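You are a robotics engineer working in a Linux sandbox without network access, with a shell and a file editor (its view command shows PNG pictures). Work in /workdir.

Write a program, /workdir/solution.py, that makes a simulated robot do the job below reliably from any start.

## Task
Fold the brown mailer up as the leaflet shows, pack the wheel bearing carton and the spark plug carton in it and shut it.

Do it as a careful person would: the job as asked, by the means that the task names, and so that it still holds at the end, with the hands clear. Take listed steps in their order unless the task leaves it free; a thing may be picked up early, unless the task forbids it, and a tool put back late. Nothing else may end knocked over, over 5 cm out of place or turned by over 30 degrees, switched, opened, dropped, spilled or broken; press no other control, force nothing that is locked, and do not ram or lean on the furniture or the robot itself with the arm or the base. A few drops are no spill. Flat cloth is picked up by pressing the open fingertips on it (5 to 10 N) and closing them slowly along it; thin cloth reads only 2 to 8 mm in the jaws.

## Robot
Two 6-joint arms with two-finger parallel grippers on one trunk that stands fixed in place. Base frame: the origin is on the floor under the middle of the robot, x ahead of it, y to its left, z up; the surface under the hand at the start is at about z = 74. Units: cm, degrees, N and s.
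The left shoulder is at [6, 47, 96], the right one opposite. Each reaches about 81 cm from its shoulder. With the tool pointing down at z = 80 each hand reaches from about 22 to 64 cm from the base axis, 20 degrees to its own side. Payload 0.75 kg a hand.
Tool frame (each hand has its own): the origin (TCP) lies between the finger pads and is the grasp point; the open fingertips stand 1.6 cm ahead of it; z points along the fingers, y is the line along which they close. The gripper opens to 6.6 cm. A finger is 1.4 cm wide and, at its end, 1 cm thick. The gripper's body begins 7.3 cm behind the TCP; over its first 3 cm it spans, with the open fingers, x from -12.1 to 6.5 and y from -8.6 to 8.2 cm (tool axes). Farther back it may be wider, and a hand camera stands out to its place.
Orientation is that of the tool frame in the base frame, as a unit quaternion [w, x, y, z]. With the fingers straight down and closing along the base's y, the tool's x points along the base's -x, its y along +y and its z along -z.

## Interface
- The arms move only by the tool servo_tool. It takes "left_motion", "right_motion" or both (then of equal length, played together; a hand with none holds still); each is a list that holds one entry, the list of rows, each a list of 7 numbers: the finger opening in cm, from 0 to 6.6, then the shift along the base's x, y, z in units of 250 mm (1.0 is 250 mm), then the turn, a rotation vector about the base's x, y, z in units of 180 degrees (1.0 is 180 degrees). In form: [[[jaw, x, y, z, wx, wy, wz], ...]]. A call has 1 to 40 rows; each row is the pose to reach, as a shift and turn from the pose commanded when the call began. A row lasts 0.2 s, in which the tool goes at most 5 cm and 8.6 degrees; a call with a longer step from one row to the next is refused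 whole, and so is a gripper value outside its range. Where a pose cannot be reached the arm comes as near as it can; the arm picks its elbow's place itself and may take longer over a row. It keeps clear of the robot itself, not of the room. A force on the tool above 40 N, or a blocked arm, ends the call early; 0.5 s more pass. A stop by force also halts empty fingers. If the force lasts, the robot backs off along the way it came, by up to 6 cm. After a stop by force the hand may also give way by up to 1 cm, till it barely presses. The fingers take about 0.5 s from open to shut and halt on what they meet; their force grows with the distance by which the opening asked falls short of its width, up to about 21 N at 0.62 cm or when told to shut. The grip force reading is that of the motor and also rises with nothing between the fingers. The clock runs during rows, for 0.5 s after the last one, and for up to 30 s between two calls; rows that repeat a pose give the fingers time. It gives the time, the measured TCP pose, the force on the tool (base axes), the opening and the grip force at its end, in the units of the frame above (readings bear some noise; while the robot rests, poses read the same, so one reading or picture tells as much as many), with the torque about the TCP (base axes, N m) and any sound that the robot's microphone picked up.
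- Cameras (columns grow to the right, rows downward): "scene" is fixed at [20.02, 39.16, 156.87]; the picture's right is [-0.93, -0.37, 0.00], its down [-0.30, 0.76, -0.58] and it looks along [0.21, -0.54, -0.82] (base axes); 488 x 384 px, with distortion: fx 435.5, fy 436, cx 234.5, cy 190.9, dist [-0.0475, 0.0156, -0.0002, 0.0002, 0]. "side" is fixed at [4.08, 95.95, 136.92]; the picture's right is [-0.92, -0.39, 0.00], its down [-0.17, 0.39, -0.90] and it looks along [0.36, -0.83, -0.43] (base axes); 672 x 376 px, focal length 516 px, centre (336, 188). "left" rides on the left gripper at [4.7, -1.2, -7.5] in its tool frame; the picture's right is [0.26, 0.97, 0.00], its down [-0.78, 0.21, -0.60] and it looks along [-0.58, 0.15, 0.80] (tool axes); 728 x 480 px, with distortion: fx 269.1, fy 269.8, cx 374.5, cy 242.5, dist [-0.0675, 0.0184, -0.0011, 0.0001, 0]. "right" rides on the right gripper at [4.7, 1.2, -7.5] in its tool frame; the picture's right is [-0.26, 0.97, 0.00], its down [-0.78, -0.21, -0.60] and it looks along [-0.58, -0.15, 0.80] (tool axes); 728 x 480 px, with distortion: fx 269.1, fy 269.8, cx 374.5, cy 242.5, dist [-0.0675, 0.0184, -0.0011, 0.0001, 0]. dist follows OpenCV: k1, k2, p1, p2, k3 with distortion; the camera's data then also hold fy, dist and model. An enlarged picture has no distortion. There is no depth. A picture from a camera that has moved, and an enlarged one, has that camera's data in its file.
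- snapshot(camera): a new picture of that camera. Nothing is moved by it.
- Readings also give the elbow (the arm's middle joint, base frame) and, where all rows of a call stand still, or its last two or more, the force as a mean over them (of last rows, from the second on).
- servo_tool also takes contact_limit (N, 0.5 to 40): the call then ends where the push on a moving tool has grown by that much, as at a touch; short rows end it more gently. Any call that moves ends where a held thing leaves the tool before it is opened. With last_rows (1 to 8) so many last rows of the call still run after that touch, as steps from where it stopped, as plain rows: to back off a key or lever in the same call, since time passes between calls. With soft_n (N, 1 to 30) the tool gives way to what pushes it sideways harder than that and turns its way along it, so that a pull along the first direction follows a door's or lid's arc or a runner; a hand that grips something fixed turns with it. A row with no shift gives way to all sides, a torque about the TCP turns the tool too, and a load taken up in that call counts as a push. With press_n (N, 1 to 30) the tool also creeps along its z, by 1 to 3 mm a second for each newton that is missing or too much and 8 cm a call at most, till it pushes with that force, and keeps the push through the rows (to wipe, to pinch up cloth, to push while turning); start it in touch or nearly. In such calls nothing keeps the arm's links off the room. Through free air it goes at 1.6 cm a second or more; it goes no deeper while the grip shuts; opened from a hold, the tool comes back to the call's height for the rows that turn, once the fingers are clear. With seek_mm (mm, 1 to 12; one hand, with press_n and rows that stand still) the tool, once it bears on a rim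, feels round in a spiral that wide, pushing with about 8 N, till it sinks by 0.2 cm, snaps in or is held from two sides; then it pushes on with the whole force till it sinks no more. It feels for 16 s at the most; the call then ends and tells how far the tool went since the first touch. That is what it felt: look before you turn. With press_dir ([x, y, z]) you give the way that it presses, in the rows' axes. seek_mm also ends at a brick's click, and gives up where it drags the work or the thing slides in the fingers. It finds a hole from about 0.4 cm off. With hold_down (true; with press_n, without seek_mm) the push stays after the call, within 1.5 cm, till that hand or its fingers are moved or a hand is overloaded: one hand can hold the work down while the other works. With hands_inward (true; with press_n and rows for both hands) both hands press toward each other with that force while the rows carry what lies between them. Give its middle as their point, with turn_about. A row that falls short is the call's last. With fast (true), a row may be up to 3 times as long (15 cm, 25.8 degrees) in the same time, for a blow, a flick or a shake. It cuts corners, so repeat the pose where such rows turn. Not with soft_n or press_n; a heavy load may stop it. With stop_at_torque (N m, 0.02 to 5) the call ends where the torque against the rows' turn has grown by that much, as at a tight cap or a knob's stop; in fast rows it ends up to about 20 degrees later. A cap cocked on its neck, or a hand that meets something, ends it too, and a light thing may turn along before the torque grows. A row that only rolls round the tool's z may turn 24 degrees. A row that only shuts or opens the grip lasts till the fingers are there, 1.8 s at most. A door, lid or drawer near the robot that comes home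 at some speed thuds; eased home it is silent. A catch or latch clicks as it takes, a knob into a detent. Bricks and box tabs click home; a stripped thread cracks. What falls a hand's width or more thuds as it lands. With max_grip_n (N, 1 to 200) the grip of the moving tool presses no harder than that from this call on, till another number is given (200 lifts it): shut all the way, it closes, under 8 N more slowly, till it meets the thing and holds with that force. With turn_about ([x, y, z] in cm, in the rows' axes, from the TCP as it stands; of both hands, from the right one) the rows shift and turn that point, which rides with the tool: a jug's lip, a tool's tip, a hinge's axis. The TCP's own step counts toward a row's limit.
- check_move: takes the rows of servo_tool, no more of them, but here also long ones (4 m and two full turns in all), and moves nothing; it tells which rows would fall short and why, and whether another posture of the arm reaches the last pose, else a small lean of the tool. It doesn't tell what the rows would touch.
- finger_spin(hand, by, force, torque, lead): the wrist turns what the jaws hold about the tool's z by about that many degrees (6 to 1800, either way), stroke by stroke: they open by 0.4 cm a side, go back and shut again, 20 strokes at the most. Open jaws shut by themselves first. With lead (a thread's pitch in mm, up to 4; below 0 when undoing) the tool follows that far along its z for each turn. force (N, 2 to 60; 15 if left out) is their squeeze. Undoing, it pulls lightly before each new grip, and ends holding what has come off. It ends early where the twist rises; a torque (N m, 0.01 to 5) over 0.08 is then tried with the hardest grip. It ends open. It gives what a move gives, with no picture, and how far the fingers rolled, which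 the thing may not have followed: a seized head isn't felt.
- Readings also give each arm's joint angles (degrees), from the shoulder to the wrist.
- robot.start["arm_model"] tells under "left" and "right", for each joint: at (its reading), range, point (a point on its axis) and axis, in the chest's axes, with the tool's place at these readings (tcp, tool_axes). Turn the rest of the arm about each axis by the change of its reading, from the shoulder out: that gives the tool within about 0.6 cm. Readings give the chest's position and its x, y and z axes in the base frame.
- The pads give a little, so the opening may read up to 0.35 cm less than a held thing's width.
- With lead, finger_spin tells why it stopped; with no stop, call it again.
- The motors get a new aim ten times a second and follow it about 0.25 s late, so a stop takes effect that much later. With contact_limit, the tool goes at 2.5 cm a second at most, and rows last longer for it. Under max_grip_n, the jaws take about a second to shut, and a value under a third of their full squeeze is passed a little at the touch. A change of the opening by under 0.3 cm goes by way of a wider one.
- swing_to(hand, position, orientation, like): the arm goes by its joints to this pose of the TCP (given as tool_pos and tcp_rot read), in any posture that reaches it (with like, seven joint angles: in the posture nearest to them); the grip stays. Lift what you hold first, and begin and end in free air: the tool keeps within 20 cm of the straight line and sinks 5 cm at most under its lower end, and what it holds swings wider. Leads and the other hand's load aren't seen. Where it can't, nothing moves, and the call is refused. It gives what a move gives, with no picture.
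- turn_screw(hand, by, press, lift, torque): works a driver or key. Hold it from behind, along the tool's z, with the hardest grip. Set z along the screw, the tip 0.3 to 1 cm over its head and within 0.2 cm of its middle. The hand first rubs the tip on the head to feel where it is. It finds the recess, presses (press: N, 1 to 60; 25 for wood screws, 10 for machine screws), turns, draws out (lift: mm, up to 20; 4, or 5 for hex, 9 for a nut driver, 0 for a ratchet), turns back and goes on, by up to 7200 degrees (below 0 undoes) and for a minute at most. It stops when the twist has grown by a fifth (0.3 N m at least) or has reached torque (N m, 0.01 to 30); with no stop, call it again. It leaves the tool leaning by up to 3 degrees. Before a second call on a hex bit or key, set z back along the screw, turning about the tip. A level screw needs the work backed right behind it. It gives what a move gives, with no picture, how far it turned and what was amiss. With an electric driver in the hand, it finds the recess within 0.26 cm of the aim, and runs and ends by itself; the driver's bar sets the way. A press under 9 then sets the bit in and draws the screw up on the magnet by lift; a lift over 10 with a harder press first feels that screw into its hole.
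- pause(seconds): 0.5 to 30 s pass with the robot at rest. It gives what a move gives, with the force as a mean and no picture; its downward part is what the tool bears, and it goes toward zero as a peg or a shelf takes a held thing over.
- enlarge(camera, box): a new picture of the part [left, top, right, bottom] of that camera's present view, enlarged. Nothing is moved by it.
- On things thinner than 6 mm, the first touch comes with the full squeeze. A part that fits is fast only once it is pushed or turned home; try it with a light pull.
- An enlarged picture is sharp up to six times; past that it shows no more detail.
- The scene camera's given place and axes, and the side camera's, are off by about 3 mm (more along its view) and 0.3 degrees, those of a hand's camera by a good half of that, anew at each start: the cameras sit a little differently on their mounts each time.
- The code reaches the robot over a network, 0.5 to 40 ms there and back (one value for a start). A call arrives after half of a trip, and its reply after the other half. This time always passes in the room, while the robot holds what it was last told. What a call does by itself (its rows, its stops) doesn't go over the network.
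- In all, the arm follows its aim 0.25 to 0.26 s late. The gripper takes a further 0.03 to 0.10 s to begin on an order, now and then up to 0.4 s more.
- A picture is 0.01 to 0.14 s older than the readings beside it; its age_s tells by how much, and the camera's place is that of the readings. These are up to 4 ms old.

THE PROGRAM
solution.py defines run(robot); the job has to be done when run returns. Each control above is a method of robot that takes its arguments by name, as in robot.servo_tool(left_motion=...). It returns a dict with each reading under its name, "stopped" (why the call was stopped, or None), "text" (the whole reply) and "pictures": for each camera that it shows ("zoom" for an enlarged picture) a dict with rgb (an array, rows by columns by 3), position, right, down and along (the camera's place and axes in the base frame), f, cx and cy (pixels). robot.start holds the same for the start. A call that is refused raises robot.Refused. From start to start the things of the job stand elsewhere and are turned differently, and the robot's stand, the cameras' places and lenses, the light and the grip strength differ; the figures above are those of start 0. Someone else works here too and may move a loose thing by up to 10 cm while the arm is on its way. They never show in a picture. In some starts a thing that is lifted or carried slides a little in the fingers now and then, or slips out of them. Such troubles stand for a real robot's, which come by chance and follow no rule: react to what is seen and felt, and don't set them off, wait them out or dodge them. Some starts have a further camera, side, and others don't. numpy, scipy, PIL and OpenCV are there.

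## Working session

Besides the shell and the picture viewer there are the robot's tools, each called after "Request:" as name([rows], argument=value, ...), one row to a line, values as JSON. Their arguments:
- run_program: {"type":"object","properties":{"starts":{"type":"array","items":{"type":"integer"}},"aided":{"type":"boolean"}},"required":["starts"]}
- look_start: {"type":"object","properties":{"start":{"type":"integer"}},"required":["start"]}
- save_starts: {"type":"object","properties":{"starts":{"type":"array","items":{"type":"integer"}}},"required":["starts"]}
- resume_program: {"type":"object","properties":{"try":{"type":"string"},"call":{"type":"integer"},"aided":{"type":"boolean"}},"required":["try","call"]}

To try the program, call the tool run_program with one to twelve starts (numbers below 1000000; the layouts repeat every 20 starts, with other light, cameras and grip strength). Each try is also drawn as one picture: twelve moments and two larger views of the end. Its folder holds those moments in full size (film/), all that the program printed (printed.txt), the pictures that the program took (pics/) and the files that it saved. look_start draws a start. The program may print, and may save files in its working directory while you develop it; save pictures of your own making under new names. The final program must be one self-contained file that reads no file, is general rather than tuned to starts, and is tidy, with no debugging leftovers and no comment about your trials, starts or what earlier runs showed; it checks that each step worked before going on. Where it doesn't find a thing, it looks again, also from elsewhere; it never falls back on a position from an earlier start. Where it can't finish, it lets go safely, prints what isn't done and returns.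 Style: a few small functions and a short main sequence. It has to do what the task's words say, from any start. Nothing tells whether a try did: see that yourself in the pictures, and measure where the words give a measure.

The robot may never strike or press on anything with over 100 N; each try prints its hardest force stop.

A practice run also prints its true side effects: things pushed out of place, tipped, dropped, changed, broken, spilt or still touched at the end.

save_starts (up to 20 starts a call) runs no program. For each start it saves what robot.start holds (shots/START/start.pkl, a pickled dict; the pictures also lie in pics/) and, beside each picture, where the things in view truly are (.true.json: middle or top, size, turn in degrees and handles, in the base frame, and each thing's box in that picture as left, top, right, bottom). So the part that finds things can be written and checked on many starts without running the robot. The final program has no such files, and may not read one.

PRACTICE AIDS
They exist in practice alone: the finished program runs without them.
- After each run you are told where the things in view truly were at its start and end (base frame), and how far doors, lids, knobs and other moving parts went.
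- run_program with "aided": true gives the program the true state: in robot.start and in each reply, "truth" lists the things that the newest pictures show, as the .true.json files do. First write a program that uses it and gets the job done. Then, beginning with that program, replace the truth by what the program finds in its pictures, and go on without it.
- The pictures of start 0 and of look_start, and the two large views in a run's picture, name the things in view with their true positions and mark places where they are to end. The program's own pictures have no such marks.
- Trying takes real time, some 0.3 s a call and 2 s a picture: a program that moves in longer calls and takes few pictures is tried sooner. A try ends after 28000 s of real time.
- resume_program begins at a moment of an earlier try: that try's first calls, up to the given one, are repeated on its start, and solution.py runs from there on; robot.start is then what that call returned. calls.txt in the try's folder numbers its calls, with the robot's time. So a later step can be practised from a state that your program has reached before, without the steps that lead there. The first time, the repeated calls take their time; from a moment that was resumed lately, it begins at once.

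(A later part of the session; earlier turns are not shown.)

View /workdir/pics/m.png

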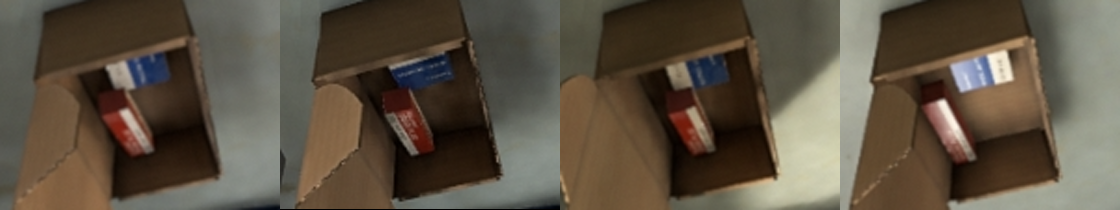

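```bash
cd /workdir; ls; wc -l src/*.py; cat mk.sh; cat src/e_steps.py
```

```text
__pycache__
d.sh
dev
dev2
dry.py
ed.py
geo.py
lib.py
logs.py
mk.sh
mont.py
odd.sh
p.sh
pics
plot.py
pr.sh
q.sh
r.sh
rect.py
runs
shots
solution.py
src
start0
t.py
top.py
top2.py
  199 src/a_geometry.py
  331 src/b_vision.py
  189 src/c_motion.py
   59 src/d_things.py
  615 src/e_steps.py
   49 src/f_main.py
 1442 total
#!/bin/bash
# [X="aided extra"] mk.sh [run mark]
cd /workdir; (cat src/*.py dev2/hooks.py; for f in ${X-aided}; do cat dev2/$f.py; done
if [ -n "$1" ]; then echo "D.RESUME='$(base64 -w0 $(ls -d runs/$1*)/mark$2.pkl)'"; python3 -c "
import pickle,sys;print('call',pickle.load(open('$(ls -d runs/$1*)/mark$2.pkl','rb'))['calls'],file=sys.stderr)"; fi) > solution.py; python3 -m py_compile solution.py


# Getting ready

def survey(cell, box):
    """Find the blank, and learn from pictures of it how far the arms and the cameras are off."""
    for arm in cell.arm.values():
        arm.watch()
    views = cell.views()
    box.state, seen = find_blank(views)
    if seen < .25:
        raise Failed('the mailer was not found')
    middle = np.clip(box.at(0, 3.5), [35, -3, TABLE], [40, 3, TABLE])
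    for s, arm in cell.arm.items():
        for x, y, z, lean, roll in ((-4, 8, 8, -8, -80), (6, 0, 9, 25, -60), (0, -5, 14, 35, 20), (7, 6, 15, 10, 80), (-5, 2, 8, 20, 100)):
            p = middle + [x, -s * y, z]
            arm.travel(p, natural(arm.hand, p, lean) @ rz(s * roll), 6.6)
            views.append(cell.view(arm.hand))
        arm.watch()
    box.state, agreement = calibrate(views + cell.views(box.at(0, 3.5)), box.state, cell.cal)
    report('survey', seen, agreement, box.state['x'], box.state['y'], box.state['yaw'], cell.cal)  #dev
    for arm in cell.arm.values():
        arm.reset()
    if agreement < .7:
        raise Failed('the pictures of the blank do not agree')


# The cartons

def gap(points, carton):
    """The least distance of points from a carton's footprint."""
    local = abs((points - carton.middle) @ rz(carton.yaw)) - A(carton.size) / 2
    return norm(np.maximum(local[..., :2], 0)).min()


def best_grasp(carton, others, target, choices):
    """Cost, grasp pose and the pose that sets the carton down at target; choices are tool axes for the latter."""
    length, width, _ = carton.size
    finger = A([(x, y * side, 0) for x in (-1, 1) for y in (width / 2, width / 2 + 2.2) for side in (-1, 1)])
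    options = []
    turns, shifts = (range(0, 360, 90), [0]) if length == width else ((0, 180), (0, -length / 4, length / 4))
    for axes, turn, shift, height in product(choices, turns, shifts, (.45, .9)):
        heading = np.degrees(np.arctan2(-axes[0, 1], axes[1, 1]))
        offset = A([shift, 0, height + .7 * bulge(axes)])
        grasp = carton.middle + rz(carton.yaw + turn) @ offset, rz(carton.yaw + turn - heading) @ axes
        rest = target + rz(heading) @ offset, axes
        room = min([gap(grasp[0] + finger @ rz(carton.yaw + turn).T, other) for other in others] + [.6])
        options.append((strain('right', *grasp) + strain('right', *rest) + 2 * (1 + axes[2, 2]) + abs(shift) / 4 + height - 20 * room, grasp, rest))
    return min(options, key=lambda option: option[0])


def find_cartons(views):
    found = {name: find_carton(views, *looks) for name, looks in CARTONS.items()}
    return {name: carton for name, carton in found.items() if carton}


def look_for(cell, name):
    """The cartons that are seen from above the table's right side, the named one among them."""
    for x, y in ((42, -30), (32, -24), (50, -24), (40, -38)):
        cell.right.travel(A([x, y, TABLE + 23]), frame(-UP, [0, -1, 0]), 6.6, 23)
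        cartons = find_cartons(cell.views(A([x, y + 6, TABLE]), 22, ['right']))
        if name in cartons:
            return cartons
    raise Failed(f'the {name} was not found')


def pick(cell, cartons, name, target, choices):
    """Grip and lift a carton; returns the pose that sets it down."""
    arm, carton = cell.right, cartons[name]
    others = [other for key, other in cartons.items() if key != name]
    for _ in range(4):
        _, (p, R), rest = best_grasp(carton, others, target, choices)
        arm.travel(p + 7 * UP, R, 6.6, 8)
        planned, carton = carton, find_carton(cell.views(p, 14, ['right']), *CARTONS[name], carton.middle)
        if norm(carton.middle - planned.middle) < 1.5:
            _, (p, R), rest = best_grasp(carton, others, target, choices)
            arm.travel(p + 3 * UP, R, min(carton.size[1] + 2.2, 6.6))
            arm.reach(p)
            arm.load = carton.size[1], p, R
            arm.grip(0)
            arm.go(p + 3 * UP, step=.7)
            report('gripped', name, arm.opening)  #dev
            check_grip(arm)
            return rest
    raise Failed(f'the {name} keeps moving')


def check_grip(arm):
    if abs(arm.opening - arm.load[0]) > .6:
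        raise Failed('the carton is not in the fingers')


def set_down(arm, p, play):
    """Lower the carton to p and open the fingers by play."""
    arm.go(p, step=.7)
    arm.grip(min(arm.load[0] + play, 6.6))
    arm.load = None


def set_aside(cell, box, name):
    """Put a carton where the mailer will not touch it."""
    arm, blank, cartons = cell.right, in_room(box.state, EDGE), look_for(cell, name)
    size = cartons[name].size
    spots = [A([x, -27, TABLE + .1]) for x in ((28, 55, 47) if size[0] < 5 else (47, 55, 29))]

    def room(spot):
        rim = A([spot + [x * size[0] / 2, y * (size[1] / 2 + 2), 0] for x in (-1, -.5, 0, .5, 1) for y in (-1, 0, 1)])
        return min([gap(blank, Carton(spot, 0, size)), 1.5] + [gap(rim, other) for key, other in cartons.items() if key != name])

    choices = [ry(lean) @ frame(-UP, [x, 0, 0]) for lean in range(-30, 31, 10) for x in (-1, 1)]
    p, R = pick(cell, cartons, name, max(spots, key=room), choices)
    arm.travel(p + 2.5 * UP, R, 0, 3.5)
    check_grip(arm)
    set_down(arm, p, 2)
    arm.go(p + 7 * UP)


def packed(cell, box, name):
    for arm in cell.arm.values():
        arm.watch()
    return box.holds(spot_carton(cell.views(box.at(0, 0), 14), *CARTONS[name]))


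def pack(cell, box, name):
    """Set a carton into the mailer, with the hand leaning clear of the open lid."""
    arm, long = cell.right, CARTONS[name][0][0] > 5
    centre(cell, box)
    if packed(cell, box, name):
        return
    u, v, z, turn, tilt = (-2.9, 1.7, 2.1, 6, 29) if long else (2.9, -.6, .9, 0, 0)
    R = rz(turn) @ (frame(box.way(-.15, 0, -1), box.way(1, 0, 0)) if long else frame(box.way(0, .2, -1), box.way(0, 1, 0)))
    p, R = pick(cell, look_for(cell, name), name, box.at(u, v, z), [R])
    R, before = rot(box.way(1, 0, 0) * tilt) @ R, box.panel('base')
    arm.go(A([arm.goal[0][0], -28, TABLE + 5]), A([31, -28, TABLE + 5]), step=3)
    arm.travel(box.at(22, -6, 8.5), R, 0)
    if box.look() > 4:
        raise Failed('the mailer has been moved')
    shift = box.panel('base') @ np.linalg.inv(before)
    p, R = apply(shift, p), shift[:3, :3] @ R
    above = p + (7.4 - z) * UP - box.way(0, 1, 0) * (2.6 if long else 1.2)
    arm.go((above, R))
    check_grip(arm)
    set_down(arm, p, .5)
    peek('placed')  #dev
    arm.go(above, above + box.way(1, -.3, .3) * 14, step=1.5)
    arm.watch()
    box.look()
    if not packed(cell, box, name):
        raise Failed(f'the {name} is not in the mailer')


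# The flat blank

def hold(arm, box, u, v, depth, R, over=5):
    """Press the card on the table with the shut fingertips."""
    for _ in range(3):
        arm.travel(box.at(u, v, 3.5), R, 0, over)
        if box.look() < 1:
            return arm.touch(box.at(u, v, THICK + bulge(R)), depth)
    raise Failed('the mailer keeps moving')


def drag_plan(box, turn):
    """For each hand, the fingertip's poses that drag the blank to the middle and turn it."""
    start, end = box.at(0, 3.5, THICK), HOME + [3.5, 0, THICK]
    panel, spots = map(A, zip(*[(i, [*(.5 * A(corner) + (np.min(outline, 0) + np.max(outline, 0)) / 4), 0])
                                for i, (*_, outline) in enumerate(PANELS.values()) for corner in outline[::2] if ' top' not in [*PANELS][i]]))
    spots = [spot * [1, 1, 0] + start[2] * UP for spot in in_room(box.state, spots, panel) if spot[2] < TABLE + .3]
    tracks = [A([start + t * (end - start) + rz(turn * t) @ (spot - start) for t in np.linspace(0, 1, 7)]) for spot in spots]

    def way(hand, track):
        axes = [natural(hand, p, np.interp(norm((p - shoulder(hand))[:2]), (48, 62), (0, 16))) for p in track]
        poses = [(p + bulge(R) * UP, R, 0) for p, R in zip(track, axes)]
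        return track, poses, max(strain(hand, p, R) for p, R, _ in poses) + max(abs(track[:, 1]).max() - 19, 26 - track[:, 0].min(), 0)

    def cost(pair):
        (left, _, a), (right, _, b) = pair
        return a + b + 3 * max(24 - (left - right)[:, 1].min(), 0) + .01 * norm(left[3] + right[3] - 2 * end)

    return [poses for _, poses, _ in min(product(*([way(hand, track) for track in tracks] for hand in SIDE)), key=cost)]


def align(cell, box, tolerance=2):
    """Drag the blank with two fingertips until it lies square before the robot, the lid away from it."""
    def raised(poses, height):
        return {arm: [(p + height * UP, R, 0) for p, R, _ in way[poses]] for arm, way in zip(cell.arm.values(), ways)}

    box.look()
    for _ in range(14):
        turn = wrap(HEADING - box['yaw'])
        if abs(turn) < 4 * tolerance and norm(box.at(0, 0) - HOME) < tolerance:
            return
        turn /= abs(turn) // 45 + 1
        ways = drag_plan(box, turn)
        cell.move(raised(slice(1), 4 + 4 * (box['front'] > 20)), step=3.5)
        if box.look() > 1:
            continue
        cell.move(raised(slice(1), 1), step=.7)
        cell.move(raised(slice(1), -.65), step=.5, touching=True)
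        for arm, way in zip(cell.arm.values(), ways):
            arm.height = np.clip(arm.height + way[0][0][2] - arm.pose()[0][2], -.5, .5)
        cell.move(raised(slice(None), -.65), step=.8, touching=True)
        cell.move(raised(slice(6, 7), 8))
        x, y, _ = HOME + [3.5, 0, 0] - 3.5 * rz(turn) @ box.way(0, 1, 0)
        box.look(x=x, y=y, yaw=box['yaw'] + turn)
        report('heights', cell.left.height, cell.right.height)  #dev
    raise Failed('the blank does not follow the fingers')


def scoop(hinge, out, axes, angle, radius, tilt, jaw):
    """The pose whose outer finger lies against a flap that is raised by angle about hinge."""
    (c, s), turn = cs(angle), rot(np.cross(UP, out) * tilt)
    return hinge + radius * (c * out + s * UP) + (s * THICK * out - jaw * turn @ out) / 2, turn @ axes, jaw


def bend_handle(cell, box):
    """Bend the lid's right wing up a little: it is the only handle that the flat blank offers."""
    arm = cell.right
    hold(cell.left, box, -7, 15.5, 1.1, natural('left', box.at(-7, 15.5), 24))
    axes = rot(box.way(1, 0, 0) * 6) @ frame(-UP, box.way(0, -1, 0))
    box.look()
    for squeeze in (.7, .9, .6, .8) * 2:
        edge = partial(scoop, box.at(7.77, 15.8, .07), box.way(1, 0, 0), axes)
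        p, R, _ = edge(0, 5.65, 3, 6.6)
        arm.travel(p + 3 * UP, R, 6.6, 5)
        arm.touch(p, .15)
        arm.work(*[edge(-2.2, 5.05 - squeeze, 3, 5)] * 2)
        arm.work(*[edge(angle, 5.05 - squeeze, 3 + min(angle, 50) / 4, 5) for angle in (2, 5, 9, *range(15, 86, 10))])
        p, R, _ = edge(51, 6.55, 12, 5)
        arm.go((p, R), (p + 5 * UP, R, 6.6))
        box.look({'right wing': 36})
        if box['right wing'] > 25:
            return
    box.require('right wing', 25)


def handle_pose(box, back, wing, jaw, tip=0):
    """The pose that pinches the right wing, at these angles and with the blank tipped about the front crease."""
    (c, s), crease, tipping = cs(np.interp(back + tip, (10, 100), (0, 26))), box.at(0, -4.6), rot(box.way(1, 0, 0) * tip)
    T = hom(crease - tipping @ crease, tipping) @ box.panel('right wing', {'right wing': wing}, back=back, lid=0)
    return apply(T, [10.2, 15.3, 0]), T[:3, :3] @ frame([-c, -s, 0], [0, 1, 0]), jaw


def take_handle(arm, box):
    p, R, _ = handle_pose(box, box['back'], max(box['right wing'], 45 - box['back']), 3)
    arm.travel(p - 5 * R[:, 2], R, 3, 10)
    arm.reach(p)
    arm.work((p, R, .2))


def loosen_front(cell, box):
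    """Tip the blank about its front crease, so that the front wall stands off the table."""
    arm = cell.right
    if box['front'] > 6:
        return
    if box['right wing'] < 25:
        bend_handle(cell, box)
    hold(cell.left, box, 1, -6, .9, natural('left', box.at(1, -6), 15))
    take_handle(arm, box)
    arm.work(*[handle_pose(box, 0, 45, .2, tip) for tip in (*range(5, 51, 5), 40, 30, 20)], step=2)
    arm.withdraw(5)
    cell.left.go(cell.left.goal[0] + 9 * UP, step=3)
    arm.watch()
    box.look(front=15)
    box.require('front', 6)


def raise_front(cell, box):
    """Scoop the front wall up, pinch it and bend it far enough to stay upright."""
    def axes(lean):
        return rot(-out * lean) @ frame(-UP, box.way(-1, 0, 0))

    def under(angle, radius, jaw):
        return scoop(hinge, out, axes(np.interp(angle, (10, 60), (0, 15))), angle, radius, np.interp(angle, (0, 50), (8, 18)), jaw)

    def pinch(angle, jaw=0):
        return *scoop(hinge, out, axes(np.interp(angle, (90, 140), (15, 28))), angle, 3.8, 90 - angle, 0)[:2], jaw

    align(cell, box)
    loosen_front(cell, box)
    left, arm = cell.left, cell.right
    hold(left, box, -.5, 1, 1.1, frame(box.way(.85, 0, -1), box.way(-1, -.1, 0)), 8)
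    hinge, out = box.at(4.2, -4.6, .08), box.way(0, -1, 0)
    if box['front'] < 45:
        p, R, _ = under(2.5, 6.75, 6)
        arm.travel(p + 3 * UP, R, 6, 8)
        arm.go(p, step=.7)
        arm.work(under(3.3, 5.25, 5))
        arm.work(*[under(angle, 4.65, np.interp(angle, (20, 40), (5, 3))) for angle in (10, 15, 20, 30, 40, 50, 60, 68)])
    else:
        p, R, _ = pinch(box['front'])
        arm.travel(p - 4 * R[:, 2], R, 3, 9)
        arm.reach(p)
    arm.work(pinch(72, 1.5), pinch(72), pinch(72), step=.7)
    peek('pinched', False)  #dev
    left.go(left.goal[0] + box.way(-.5, 0, 1) * 3, box.at(-18, 0, 10))
    arm.work(*[pinch(angle) for angle in (80, 90, 100, 110, 120, 130, 141)], step=.8)
    peek('top')  #dev
    cell.wait(15)
    arm.work(*[pinch(angle) for angle in (130, 120, 105, 88)], step=1)
    arm.withdraw(5)
    for arm in cell.arm.values():
        arm.watch()
    box.look(front=85)
    box.require('front', 80, 96)


def against(T, u, v, R):
    """The pose with the shut fingertips on the outer face of a panel."""
    return apply(T, [u, v, 0]) - T[:3, 2] * (THICK / 2 + bulge(R, T[:3, 2])), R, 0


def raise_back(cell, box):
    """Swing the back wall up by the handle, then press it far enough to stay upright."""
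    def swung(angle, jaw):
        return handle_pose(box, angle, np.interp(angle, (0, 30, 140), (45, 45, -12)), jaw)

    def pressed(angle):
        R = rot(box.way(-1, 0, 0) * 35) @ rot(box.way(0, -1, 0) * 35) @ frame(-UP, box.way(0, -1, 0))
        return against(box.panel('back', back=angle), -3, 9.6, R)

    left, arm = cell.left, cell.right
    (align if box['back'] < 20 else centre)(cell, box)
    if box['back'] < 20 and box['right wing'] < 25:
        bend_handle(cell, box)
    hold(left, box, -1.5, -.5, .8, frame(box.way(.2, .3, -1), box.way(.4, 1, 0)), 10)
    take_handle(arm, box)
    arm.work(*[swung(angle, .2) for angle in np.r_[box['back'] + 5:100:5, 100]], swung(100, 0), step=2)
    left.go(left.goal[0] + box.way(-.2, -.2, 1) * 7, box.at(-22, -4, 14))
    left.watch()
    arm.work(*[swung(angle, 0) for angle in range(105, 141, 5)], step=2)
    box.look({'right wing': -11}, back=134, lid=7)
    box.require('back', 120)
    p, R, _ = pressed(box['back'])
    left.turn_aside(R, 0)
    left.go(box.at(-22, 9, 9), p + box.way(0, 1, .6) * 4, step=3)
    left.go(p, step=.7)
    left.work(pressed(140), pressed(148), step=.4)
    peek('both')  #dev
    arm.withdraw(6, 4)
    left.work(pressed(154), step=.4)
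    peek('pressed')  #dev
    cell.wait(15)
    left.work(*[pressed(angle) for angle in (145, 130, 115, 100, 85)], step=.6)
    left.go(box.at(-6, 8.5, 6.5), box.at(-22, 9, 10))
    for arm in cell.arm.values():
        arm.watch()
    box.look({'right wing': 0}, back=87, lid=0)
    box.require('back', 78, 98)


# The standing mailer

def release(cell, box):
    """Let go of the front wall."""
    if box.holder:
        arm, box.holder = cell.arm[box.holder], 0
        arm.work(arm.goal[0] + .5 * UP)
        arm.withdraw(5)
        arm.watch()
        box.look()


def clamp(cell, box, s):
    """Hold the mailer by its front wall with the hand of side s, where the other hand can work on it."""
    def pose(front):
        R = rot(box.way(1, 0, 0) * tilt) @ frame(box.way(-.53 * s, 0, -.85), box.way(-s, 0, 0))
        return apply(box.panel('front', front=front), [5 * s, -8.7, 0]), R

    if box.holder == s:
        return
    release(cell, box)
    arm, tilt = cell.arm[s], 7 if min(box['left top'], box['right top']) > 70 else 3
    arm.turn_aside(pose(90)[1], 3)
    for _ in range(3):
        p, R = pose(box['front'])
        arm.travel(p - 4 * R[:, 2], R, 3, 10)
        if box.look() < 1:
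            break
    arm.reach(*pose(box['front']))
    arm.work((None, None, 0), pose(90 - tilt), step=2)
    box.holder, home, turn = s, A([37.5, -1.5 - 2.5 * s, TABLE]), rz(HEADING - box['yaw'])
    p, R = arm.goal
    arm.work((home + turn @ (p - box.at(0, 0)), turn @ R), step=.7, turn=3)
    arm.work(arm.goal[0] - .7 * UP)
    if box.look(x=home[0], y=home[1], yaw=HEADING, front=90 - tilt) > 1.5:
        raise Failed('the front wall is not in the fingers')


def centre(cell, box):
    """Leave the mailer standing free before the robot."""
    if norm(box.at(0, 0) - [37.5, 0, TABLE]) > 3 or abs(wrap(box['yaw'] - HEADING)) > 8:
        release(cell, box)
        clamp(cell, box, -1)
    release(cell, box)


def fold_ear(cell, box, s, f):
    """Push the front (f = -1) or back ear of a side round with a fingertip, far enough to stay square."""
    def pose(angle):
        c, n = cs(np.interp(angle, (30, 110), (0, 22)))
        R, (c, n) = frame(box.way(-s * c, n, -np.interp(angle, (0, 70), (1, .76))), -UP), cs(angle)
        behind = box.way(s * n, f * c, 0)
        return box.at(s * (8.34 + 3 * c), f * (4.6 - 3 * n), 2.3) + behind * (bulge(R, behind) + .03), R, 0

    clamp(cell, box, -s)
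    arm, (p, R, _) = cell.arm[s], pose(-25)
    ear, top = (f'{HAND[s]} front ear', 145) if f < 0 else (f'{HAND[s]} back ear', 153)
    arm.turn_aside(R, 0)
    arm.travel(p + box.way(s, 0, 1) * 6, R, 0, 8)
    arm.go(p, step=1.5)
    arm.work(*[pose(angle) for angle in (*range(-10, top, 20), top)], step=.6)
    cell.wait(15)
    arm.go(pose(120), pose(85), (box.at(s * 16, 0, 7), pose(100)[1]))
    arm.watch()
    box.look({ear: 90})
    if ear_stands_out(cell.view(arm.hand), box.state, ear):
        box.state[ear] = min(box[ear], 45)
    box.require(ear, 70)


def raise_side(cell, box, s):
    """Lift the mailer a little, slip a finger under a side wall and bend it up."""
    def under(angle, radius):
        return scoop(box.at(s * 8.58, -2), box.way(s, 0, 0), frame(-UP, box.way(0, -1, 0)), angle, radius, 30, 5)

    clamp(cell, box, -s)
    arm, holder = cell.arm[s], cell.arm[-s]
    low, (p, R, _) = holder.goal[0], under(3.3, 14)
    arm.turn_aside(R, 5)
    arm.travel(p + 3 * UP, R, 5, 9)
    cell.move({holder: [low + 2.7 * UP], arm: [p]}, step=.7, touching=True)
    arm.work(under(4, 11.1))
    cell.move({holder: [low], arm: [under(12, 10.6)]}, step=.5, touching=True)
    arm.work(*[under(*way) for way in ((25, 9.8), (35, 9.2), (50, 8.5), (65, 8), (85, 7.7))], step=.55)
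    cell.wait(10)
    arm.go(*[under(*way) for way in ((70, 8), (45, 9), (30, 13.5), (40, 18))])
    arm.watch()
    box.look({f'{HAND[s]} outer': 46})
    box.require(f'{HAND[s]} outer', 30)


def astride(box, s, u, height, jaw, **angles):
    """The pose astride a side of the lid: its front finger at u and height before the lid's inner face."""
    T = box.panel('lid', angles)
    return apply(T, [s * u, 15.2, height - jaw / 2]), T[:3, :3] @ frame([-.906 * s, -.423, 0], [0, -1, 0]), jaw


def straighten(cell, box, s):
    """Push the back wall upright: if it leans, its ears stand in the way of the side walls' tops."""
    arm, (p, R, _) = cell.arm[s], astride(box, s, 10.5, -3.5, 0)
    arm.turn_aside(R, 0)
    arm.travel(p + box.way(s, 0, 0) * 7, R, 0, 12)
    arm.go(p, step=1.5)
    arm.work(astride(box, s, 10.5, -.6, 0, back=92, lid=0))
    peek('pushed')  #dev
    cell.wait(3)
    arm.go((p, R), p + box.way(s, 0, 0) * 7, step=.7)


def side_pose(box, s, u, z, tilt, jaw):
    """The pose over a side wall with the inner finger's pad at u and z."""
    c, n = cs(tilt)
    R = rot(box.way(1, 0, 0) * 12) @ frame(box.way(-s * n, 0, -c), box.way(0, 1, 0))
    return box.at(s * u, -1.5, z) + box.way(s * c, 0, -n) * jaw / 2, R, jaw


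def latch(cell, box, s):
    """Pinch the doubled side wall and draw it down until its tab clicks home."""
    arm, pose, clicks = cell.arm[s], partial(side_pose, box, s), cell.clicks
    for force, depth in ((12, .6), (20, .2)):
        arm.work(*[pose(8.33, 2.4, 0, 0)] * 3, max_grip_n=200)
        with suppress(Failed):
            arm.work(*[pose(8.33, 2.4, 0, 0)] * 2, pose(8.33, depth, 0, 0), step=.3, max_grip_n=force)
        peek(f'down {force}')  #dev
        if cell.clicks > clicks:
            break
        arm.work(pose(7.2, 1, 0, 1.5), pose(7.2, 2.4, 0, 1.5))
    arm.go(pose(7, 2, 0, 3), pose(7, 8.5, 0, 3), max_grip_n=200)
    return cell.clicks > clicks


def press_top(cell, box, s):
    arm, clicks = cell.arm[s], cell.clicks
    for v in (.5, -2):
        p, R = box.at(s * 8.33, v, 6.1), rot(box.way(1, 0, 0) * 22) @ frame(-UP, box.way(0, 1, 0))
        arm.go((p + 2.5 * UP, R, 0), (p + 2.5 * UP, R, 0), p + .7 * UP)
        arm.work(p - 1.3 * UP, step=.3)
        peek('top pressed')  #dev
        arm.go(p + 2.5 * UP)
        if cell.clicks > clicks:
            return True


def roll_side(cell, box, s):
    """Fold a side wall's top and inner wall over the ears, and latch them."""
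    clamp(cell, box, -s)
    arm, pose, (outer, top, inner) = cell.arm[s], partial(side_pose, box, s), (f'{HAND[s]} {name}' for name in ('outer', 'top', 'inner'))
    straighten(cell, box, s)
    if box[top] + box[inner] < 60:
        way = [(19, 6, 15, 0), (15, 6, 17, 0), (11.5, 7.7, 20, 0), (8.5, 8.5, 22, 0), (7, 8.7, 24, 1.5), (6.3, 8.4, 25, 3), (5.4, 7.6, 26, 4.5)]
    else:
        way = [(11, 8.3, 30, 6.6), (8, 8, 30, 6.6), (6, 7.6, 30, 6.6), (4.4, 7.3, 28, 5.2)]
    way += [(4.8, 6.8, 26, 4.5), (4.4, 5.4, 15, 4.5), (4.25, 4, 0, 4.5), (4.75, 3.4, 0, 4), (5.25, 3, 0, 3.5),
            (5.75, 2.6, 0, 3), (6.25, 2.4, 0, 2.5), (7.2, 2.4, 0, 1.5)]
    p, R, jaw = pose(*way[0])
    arm.turn_aside(R, jaw)
    arm.travel(p + box.way(s, 0, 1) * 4, R, jaw, 12)
    peek('before')  #dev
    arm.go(p, step=1.5)
    arm.work(*[pose(*point) for point in way[1:]], step=.55)
    latched = latch(cell, box, s) or press_top(cell, box, s)
    arm.go(box.at(s * 18, -5, 12))
    arm.watch()
    box.look(dict.fromkeys((outer, top, inner), 90 if latched else 50))
    report('latched', latched)  #dev
    box.require(outer, 80)
    if not latched:
        box.require(top, 70)
        box.require(inner, 70)


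def fold_tuck(cell, box, s):
    """Pinch the tuck flap and bend it toward the mailer."""
    def pose(angle, jaw=0):
        T = box.panel('tuck', tuck=angle)
        return apply(T, [s * 4.6, 22, 0]), T[:3, :3] @ frame([-.927 * s, -.375, 0], [0, 1, 0]), jaw

    clamp(cell, box, -s)
    arm, (p, R, _) = cell.arm[s], pose(box['tuck'])
    arm.turn_aside(R, 4)
    arm.travel(p - 6 * R[:, 2] + box.way(s, 0, 0) * 6, R, 4, 16)
    arm.go(p - 6 * R[:, 2])
    arm.reach(p)
    arm.grip(0)
    arm.work(*[pose(angle) for angle in (*np.r_[box['tuck'] + 10:100:10], 100, 85, 70, 55)], step=.7)
    arm.withdraw(7)
    arm.watch()
    box.look(tuck=50)
    box.require('tuck', 35)


def fold_wing(cell, box, s):
    """Push a wing round and squeeze it against the lid, far enough to stay square."""
    clamp(cell, box, -s)
    arm, pose, wing = cell.arm[s], partial(astride, box, s), f'{HAND[s]} wing'
    upright = partial(pose, back=88, lid=2)
    p, R, _ = pose(12, -3.5, 1)
    arm.turn_aside(R, 1)
    arm.travel(p + box.way(s, 0, 0) * 6, R, 1, 12)
    arm.go(p, step=1.5)
    way = [(11.6, -.5, 2), (11, 1.2, 4), (9.8, 2.4, 5.5), (8.3, 3, 6), (6.5, 3.1, 5), (5, 3, 3.8), (2.6, 2.9, 3.2), (2.2, 2.3, 2.4), (2.2, 2.3, 2.4)]
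    arm.work(*[upright(*point) for point in way], step=.6)
    peek('squeezed')  #dev
    cell.wait(15)
    arm.go(*[upright(2.6, height, height + .4) for height in (3, 3.8, 4.6, 5.4, 6.2)], upright(16, 6.2, 6.6), step=1)
    arm.watch()
    box.look({wing: 90})
    box.require(wing, 82)


def on_tuck(box, lid, tuck, jaw=3.9):
    """The pose with the front finger on the tuck flap and the rear one over the lid; lid counts from upright."""
    T, lean = box.panel('tuck', lid=lid + 90 - box['back'], tuck=tuck), rot(box.way(1, 0, 0) * np.interp(lid, (40, 65), (0, 16)))
    R = lean @ frame(box.way(.4, 0, -1), box.way(-1, 0, 0))
    return apply(T, [0, 22.45, 0]) - T[:3, 2] * (THICK / 2 + .6 * abs(T[:3, 2] @ R[:, 0])) + lean @ box.way(0, 1, 0) * jaw / 2, R, jaw


def on_lid(box, lid, jaw=6.6):
    """The pose with the rear finger on the middle of the lid and the front one clear of the front wall."""
    p = apply(box.panel('lid', lid=lid + 90 - box['back']), [0, 15.05, -THICK / 2])
    lean = rot(box.way(1, 0, 0) * np.interp(jaw, (3.9, 5.7), (16, 0)))
    return p + .25 * UP - lean @ box.way(0, 1, 0) * jaw / 2, lean @ frame(box.way(.4, 0, -1), box.way(-1, 0, 0)), jaw


def tuck_in(cell, box):
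    """Bring the lid down with the tuck flap curled behind the front wall; the other hand keeps the mailer from sliding."""
    centre(cell, box)
    left, right = cell.left, cell.right
    p, R, jaw = on_tuck(box, box['back'] + box['lid'] - 90, box['tuck'])
    left.turn_aside(R, jaw)
    left.travel(p + 2.5 * UP, R, jaw, 22)
    left.work(*[on_tuck(box, *way) for way in ((0, 60), (2, 75), (8, 85), (20, 90), (32, 94))])
    box.look(lid=125 - box['back'], tuck=90)
    box.require('lid', 22)
    p, R, _ = against(box.panel('back'), .5, 8.8, frame(box.way(-.7, -.25, -.67), box.way(0, 1, 0)) @ rz(-35))
    right.turn_aside(R, 0)
    right.travel(p + box.way(1, .6, .6) * 7, R, 0, 12)
    right.go(p + box.way(0, 1, 0) * 1.2, p, step=.7)
    for ways in (((36, 99), (41, 106), (46, 112)), ((53, 118), (60, 119), (66, 116))):
        left.work(*[on_tuck(box, *way) for way in ways], step=.4)
        peek(str(ways[-1]))  #dev
    left.work(*[on_lid(box, *way) for way in np.linspace((73, 3.9), (83, 6.6), 7)], step=.3)
    peek('83')  #dev
    right.go(p + box.way(0, 1, 0), p + box.way(1, .6, .6) * 7, step=1)
    right.watch()


def shut(cell, box):
    """Tuck the flap in and press the lid home."""
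    left = cell.left
    if box['lid'] < 45:
        tuck_in(cell, box)
    else:
        p, R, jaw = on_lid(box, box['back'] + box['lid'] - 90)
        left.turn_aside(R, jaw)
        left.travel(p + 2 * UP, R, jaw, 12)
    left.work(on_lid(box, 90), on_lid(box, 96), step=.3)
    peek('pressed')  #dev
    cell.wait(20)
    left.go(left.goal[0] + 4 * UP, step=.7)
    left.watch()
    cell.wait(5)
    box.look(lid=90, tuck=90)
    box.require('lid', 82)
```

```bash
cd /workdir; cat src/f_main.py src/d_things.py; cat dev2/hooks.py
```

```text
# The job

def let_go(cell, box):
    """Put back a held carton, free both hands, bring them to the side and look at what there is."""
    box.holder = 0
    for arm in cell.arm.values():
        with suppress(Failed):
            if arm.load and arm.opening > 1.5:
                _, p, R = arm.load
                arm.travel(A([31, -28, TABLE + 8]), arm.goal[1], 0, 9)
                arm.travel(p + 3 * UP, R, 0, 5)
                set_down(arm, p, 2)
        arm.load = None
        for _ in range(3):
            with suppress(Failed):
                if norm(arm.goal[0] - arm.aside) > .1:
                    arm.withdraw(6, min(arm.opening + 2.5, 6.6))
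                    arm.go(np.r_[arm.goal[0][:2], max(arm.goal[0][2], TABLE + 10 + 12 * (box.state.get('back', 0) > 30))], max_grip_n=200)
                arm.watch()
                break
    with suppress(Failed):
        if box.state:
            box.look_around()


STEPS = [(survey,), *((set_aside, name) for name in CARTONS), (align, .8),
         (raise_front,), (raise_back,), *((fold_ear, s, f) for s in (1, -1) for f in (-1, 1)),
         (raise_side, -1), (roll_side, -1), (raise_side, 1), (roll_side, 1),
         *((pack, name) for name in CARTONS),
         (fold_tuck, -1), (fold_wing, -1), (fold_wing, 1), (shut,)]


def run(robot):
    cell = Cell(robot)
    box = Mailer(cell)
    for number, (step, *arguments) in enumerate(STEPS):
        for _ in range(5):
            try:
                step(cell, box, *arguments)
                break
            except Failed as trouble:
                print(f'{step.__name__} {arguments}: {trouble}')
                let_go(cell, box)
        else:
            print('Not done:', ', '.join(f'{step.__name__} {arguments}' for step, *arguments in STEPS[number:]))
            return
    print('The mailer is packed and shut.')


# The things

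HOME, HEADING = A([35.2, 0, TABLE]), -90
CARTONS = {'wheel bearing carton': ((4.3, 4.3, 1.6), blueness), 'spark plug carton': ((8.8, 2.2, 2.0), redness)}


class Mailer:
    """Where the mailer is and how far its creases are bent."""

    def __init__(self, cell):
        self.cell, self.state, self.holder = cell, {}, 0

    def __getitem__(self, key):
        return self.state[key]

    def way(self, *direction):
        return rz(self['yaw']) @ unit(direction)

    def at(self, u, v, z=0):
        return A([self['x'], self['y'], TABLE]) + rz(self['yaw']) @ [u, v, z]

    def panel(self, name, angles={}, **more):
        return place({**self.state, **angles, **more})[name]

    def holds(self, point):
        return point is not None and (abs((point - self.at(0, 0)) @ rz(self['yaw'])) < [8.5, 5.5, 3]).all()

    def look(self, angles={}, **more):
        """Measure the state anew, given what is expected to have changed; returns how far the mailer had moved."""
        self.state.update(angles, **more)
        hands, flat = [hand for s, hand in HAND.items() if s != self.holder], self['back'] < 30
        before = A([self.at(-9, 0), self.at(9, 0)])
        self.measure(self.cell.views(self.at(0, 3.5, 0 if flat else 7), 27 if flat else 21, hands), {**angles, **more})
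        return norm(A([self.at(-9, 0), self.at(9, 0)]) - before).max()

    def look_around(self):
        """Measure the whole state anew, from several places if need be; both hands must be free."""
        views = []
        for shift in ([0, 0, 0], [9, 0, 2], [-7, 0, 2]):
            for arm in self.cell.arm.values():
                arm.go(arm.aside + shift, step=3)
            views += self.cell.views()
            with suppress(Failed):
                return self.measure(views, CREASES)
            if self['back'] < 30:
                self.state.update({key: value for key, value in find_blank(views)[0].items() if key not in CREASES})
        self.measure(views, CREASES)

    def measure(self, views, changed):
        state, agreement = measure(views, self.state, self.cell.cal, changed)
        if agreement < .55:
            raise Failed('the mailer is not seen well enough')
        self.state = state

    def require(self, name, low, high=180):
        if not low <= self[name] <= high:
            raise Failed(f'the {name} crease stands at {self[name]:.0f} degrees')


# ---- development hooks
import pickle, base64, time
from scipy.optimize import least_squares
np.set_printoptions(precision=2, suppress=True, linewidth=250)
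TRUE_NAMES = {'front wall': 'front', 'back wall': 'back', 'lid': 'lid', 'tuck flap': 'tuck'}
MID = {'front': (0, -4.6), 'back': (0, 4.6), 'lid': (0, 10.5), 'tuck': (0, 19.46)}
for s, k in HAND.items():
    TRUE_NAMES.update({f'{k} {a}': f'{k} {b}' for a, b in (('outer wall', 'outer'), ('wall top', 'top'), ('inner wall', 'inner'), ('front ear', 'front ear'), ('back ear', 'back ear'), ('lid wing', 'wing'))})
    MID.update({k + ' outer': (8.58 * s, 0), k + ' top': (14.47 * s, 0), k + ' inner': (14.96 * s, 0), k + ' front ear': (8.34 * s, -7.59), k + ' back ear': (8.34 * s, 7.6), k + ' wing': (7.77 * s, 14.88)})
def short(k): return ''.join(w[0].upper() if w in SIDE else w[:1] if len(k.split()) == 3 else w[:3] for w in k.split()) if ' ' in k else k
def true_state(tr, prior):
    st = dict(prior); piv = []; fresh = set()
    if 'brown mailer' in tr:
        m = tr['brown mailer']; st.update(x=m['centre'][0], y=m['centre'][1], yaw=prior['yaw'] + wrap(m['yaw'] - prior['yaw']))
    for n, t in tr.items():
        k = TRUE_NAMES.get(n[13:])
        if k: st[k] = t['now']; piv.append((k, t['pivot'])); fresh.add(k)
    def f(x):
        M = place({**st, 'x': x[0], 'y': x[1], 'yaw': x[2]})
        return np.r_[x[0] - st['x'], x[1] - st['y'], (x[2] - st['yaw']) * .1, np.ravel([apply(M[k], [*MID[k], 0])[:2] - p[:2] for k, p in piv])]
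    x = least_squares(f, [st['x'], st['y'], st['yaw']], loss='cauchy', f_scale=.1).x
    st.update(x=x[0], y=x[1], yaw=x[2]); return st, fresh
class D: cell = box = None; truth = {}; pics = 0; calls = 0; log = []; views = []; step = ''; shown = {}; offset = np.zeros(3); allt = {}; AIDED = True; RESUME = None; STOP = 99
def report(*a): print('  #', *[round(x, 2) if isinstance(x, float) else x for x in a])
_call = Cell.call
def call(self, control, **kw):
    D.cell = self; D.calls += 1
    r = _call(self, control, **kw); D.truth.update(t := {t['name']: t for t in r.get('truth', [])}); D.allt.update(t)
    if control in ('snapshot', 'enlarge'):
        pic = r['pictures']['zoom' if control == 'enlarge' else kw['camera']]
        D.views.append((kw['camera'], D.pics, {k: v for k, v in pic.items() if k != 'rgb'}, {k: v for k, v in r.items() if k not in ('text', 'pictures', 'truth')})); D.pics += 1
    else:
        odd = [l[:260] for l in r['text'].split('\n') if l.strip() and not l.startswith(('t:', 'left_', 'right_', 'chest', 'truth', 'stops so far')) and 'joints allow a turn' not in l]
        if odd: print('  TEXT t%.0f' % r['t'], odd)
    return r
Cell.call = call
def show(tag, st, more=''):
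    ch = {k: v for k, v in st.items() if abs(v - D.shown.get(k, 0)) > (.3 if k in 'xy' else 1.9 if k == 'yaw' else 4)}; D.shown.update(ch); c = D.cell
    arms = ' '.join('%s%.1f/%.0fN/j%.1f' % (a.hand[0], norm(a.goal[0] - a.pose()[0]), norm(c.reply[a.hand + '_force']), a.opening) for a in c.arm.values() if norm(a.goal[0] - a.aside) > .1)
    print(f"  {tag} t{c.reply['t']:.0f} [{arms}]", ' '.join(f'{short(k)}={v:.1f}' if k in 'xy' else f'{short(k)}={v:.0f}' for k, v in ch.items()), more)
def record(kind, **kw):
    D.log.append(dict(kind=kind, step=D.step, t=D.cell.reply['t'], views=D.views, cal=dict(D.cell.cal), holder=D.box.holder, cartons={k: v for k, v in D.allt.items() if k in CARTONS}, **kw)); D.views = []
def peek(tag, picture=True):
    if not D.AIDED: return show(tag, {})
    D.truth = {}; D.views = []
    if picture:
        for cam in D.cell.fixed: D.cell.view(cam, D.box.at(0, 2, 5), 14)
    else: D.cell.view('right')
    st, fresh = true_state(D.truth, D.box.state); show('.' + tag, {k: st[k] for k in (*fresh, 'x', 'y', 'yaw')})
    record('peek', tag=tag, true=st, fresh=fresh)
_measure = Mailer.measure
def logged_measure(self, views, changed):
    expected = dict(self.state); t0 = time.process_time()
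    st, ag = measure(views, self.state, self.cell.cal, changed); t0 = time.process_time() - t0
    true, fresh, err = {}, (), ''
    if D.AIDED:
        true, fresh = true_state(D.truth, st); e = {k: st[k] - true[k] for k in st}; e['x'] -= D.offset[0]; e['y'] -= D.offset[1]
        err = ' '.join(['e%.1f,%.1f,%.0f' % (e['x'], e['y'], e['yaw'])] * int(np.hypot(e['x'], e['y']) > .35 or abs(e['yaw']) > 2) + ['!%s=%.0f' % (short(k), true[k]) for k in fresh if abs(e[k]) > (7 if k[-3:] not in ('top', 'ner') else 20)])
    show('look a%.0f' % (ag * 100), st, err)
    D.views = D.views[-len(views):]; record('look', expected=expected, changed=list(changed), found=st, true=true, fresh=fresh); D.truth = {}
    if ag < .55: raise Failed('the mailer is not seen well enough')
    self.state = st
_find_carton = find_carton
def find_carton(views, size, tint, *a):
    c = _find_carton(views, size, tint, *a); name = [k for k, v in CARTONS.items() if v[0] == size][0]; t = D.allt.get(name)
    if c and t: print('  carton', name[:5], c.middle[:2], 'err', c.middle[:2] - t['centre'][:2] - D.offset[:2], round(wrap(c.yaw - t['yaw'], 90 if size[0] < 5 else 180)), 'z', t['centre'][2], t.get('tilt') or '')
    else: print('  carton', name[:5], c and c.middle[:2], t and t['centre'])
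    keep = D.views[-len(views):]; D.views = keep; record('cartons', name=name, found=c and tuple(c), state=dict(D.box.state)); D.views = list(keep)
    return c
_calibrate = calibrate
def calibrate(views, state, cal):
    st, ag = _calibrate(views, state, cal); record('survey', state=dict(st))
    if D.AIDED:
        true = true_state(D.allt, st)[0]; D.offset = A([st[k] - true[k] for k in ('x', 'y', 'yaw')]); print('  survey error', D.offset)
    return st, ag
_views = Cell.views
def fresh_views(self, *a, **k):
    D.truth = {}; return _views(self, *a, **k)
Cell.views = fresh_views; Mailer.measure = logged_measure
def wrap_step(i, f):
    def g(cell, box, *a):
        D.cell, D.box, D.step = cell, box, f'{f.__name__}{list(a)}'
        if D.RESUME:
            d = pickle.loads(base64.b64decode(D.RESUME))
            if i < d['next']: return
            for s, arm in cell.arm.items(): arm.__dict__.update(d['arms'][s])
            cell.cal.update(d['cal']); cell.fixed = {k: {**v, 'rgb': np.zeros(v['rgb'], np.uint8)} for k, v in d['fixed'].items()}
            box.__dict__.update(d['box']); D.calls = d['calls']; D.offset = d['offset']; D.allt = d['allt']; D.RESUME = None
        if i >= D.STOP: return
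        D.allt.update({t['name']: t for t in cell.robot.start.get('truth', []) if t['name'] not in D.allt})
        print('=====', i, D.step, 'call', D.calls, 't%.0f' % cell.reply['t'])
        try: f(cell, box, *a)
        finally: pickle.dump(D.log, open('log.pkl', 'wb'))
        pickle.dump(dict(next=i + 1, calls=D.calls, offset=D.offset, allt=D.allt, cal=cell.cal, box={k: v for k, v in box.__dict__.items() if k != 'cell'},
                         arms={s: {k: v for k, v in a.__dict__.items() if k != 'cell'} for s, a in cell.arm.items()},
                         fixed={k: {**v, 'rgb': v['rgb'].shape} for k, v in cell.fixed.items()}), open(f'mark{i + 1}.pkl', 'wb'))
    g.__name__ = f.__name__
    return g
STEPS = [(wrap_step(i, f), *a) for i, (f, *a) in enumerate(STEPS)]
_run = run
def run(robot):
    try: _run(robot)
    except Exception:
        import traceback; print(traceback.format_exc())
    print(' \n' * 1200)
```

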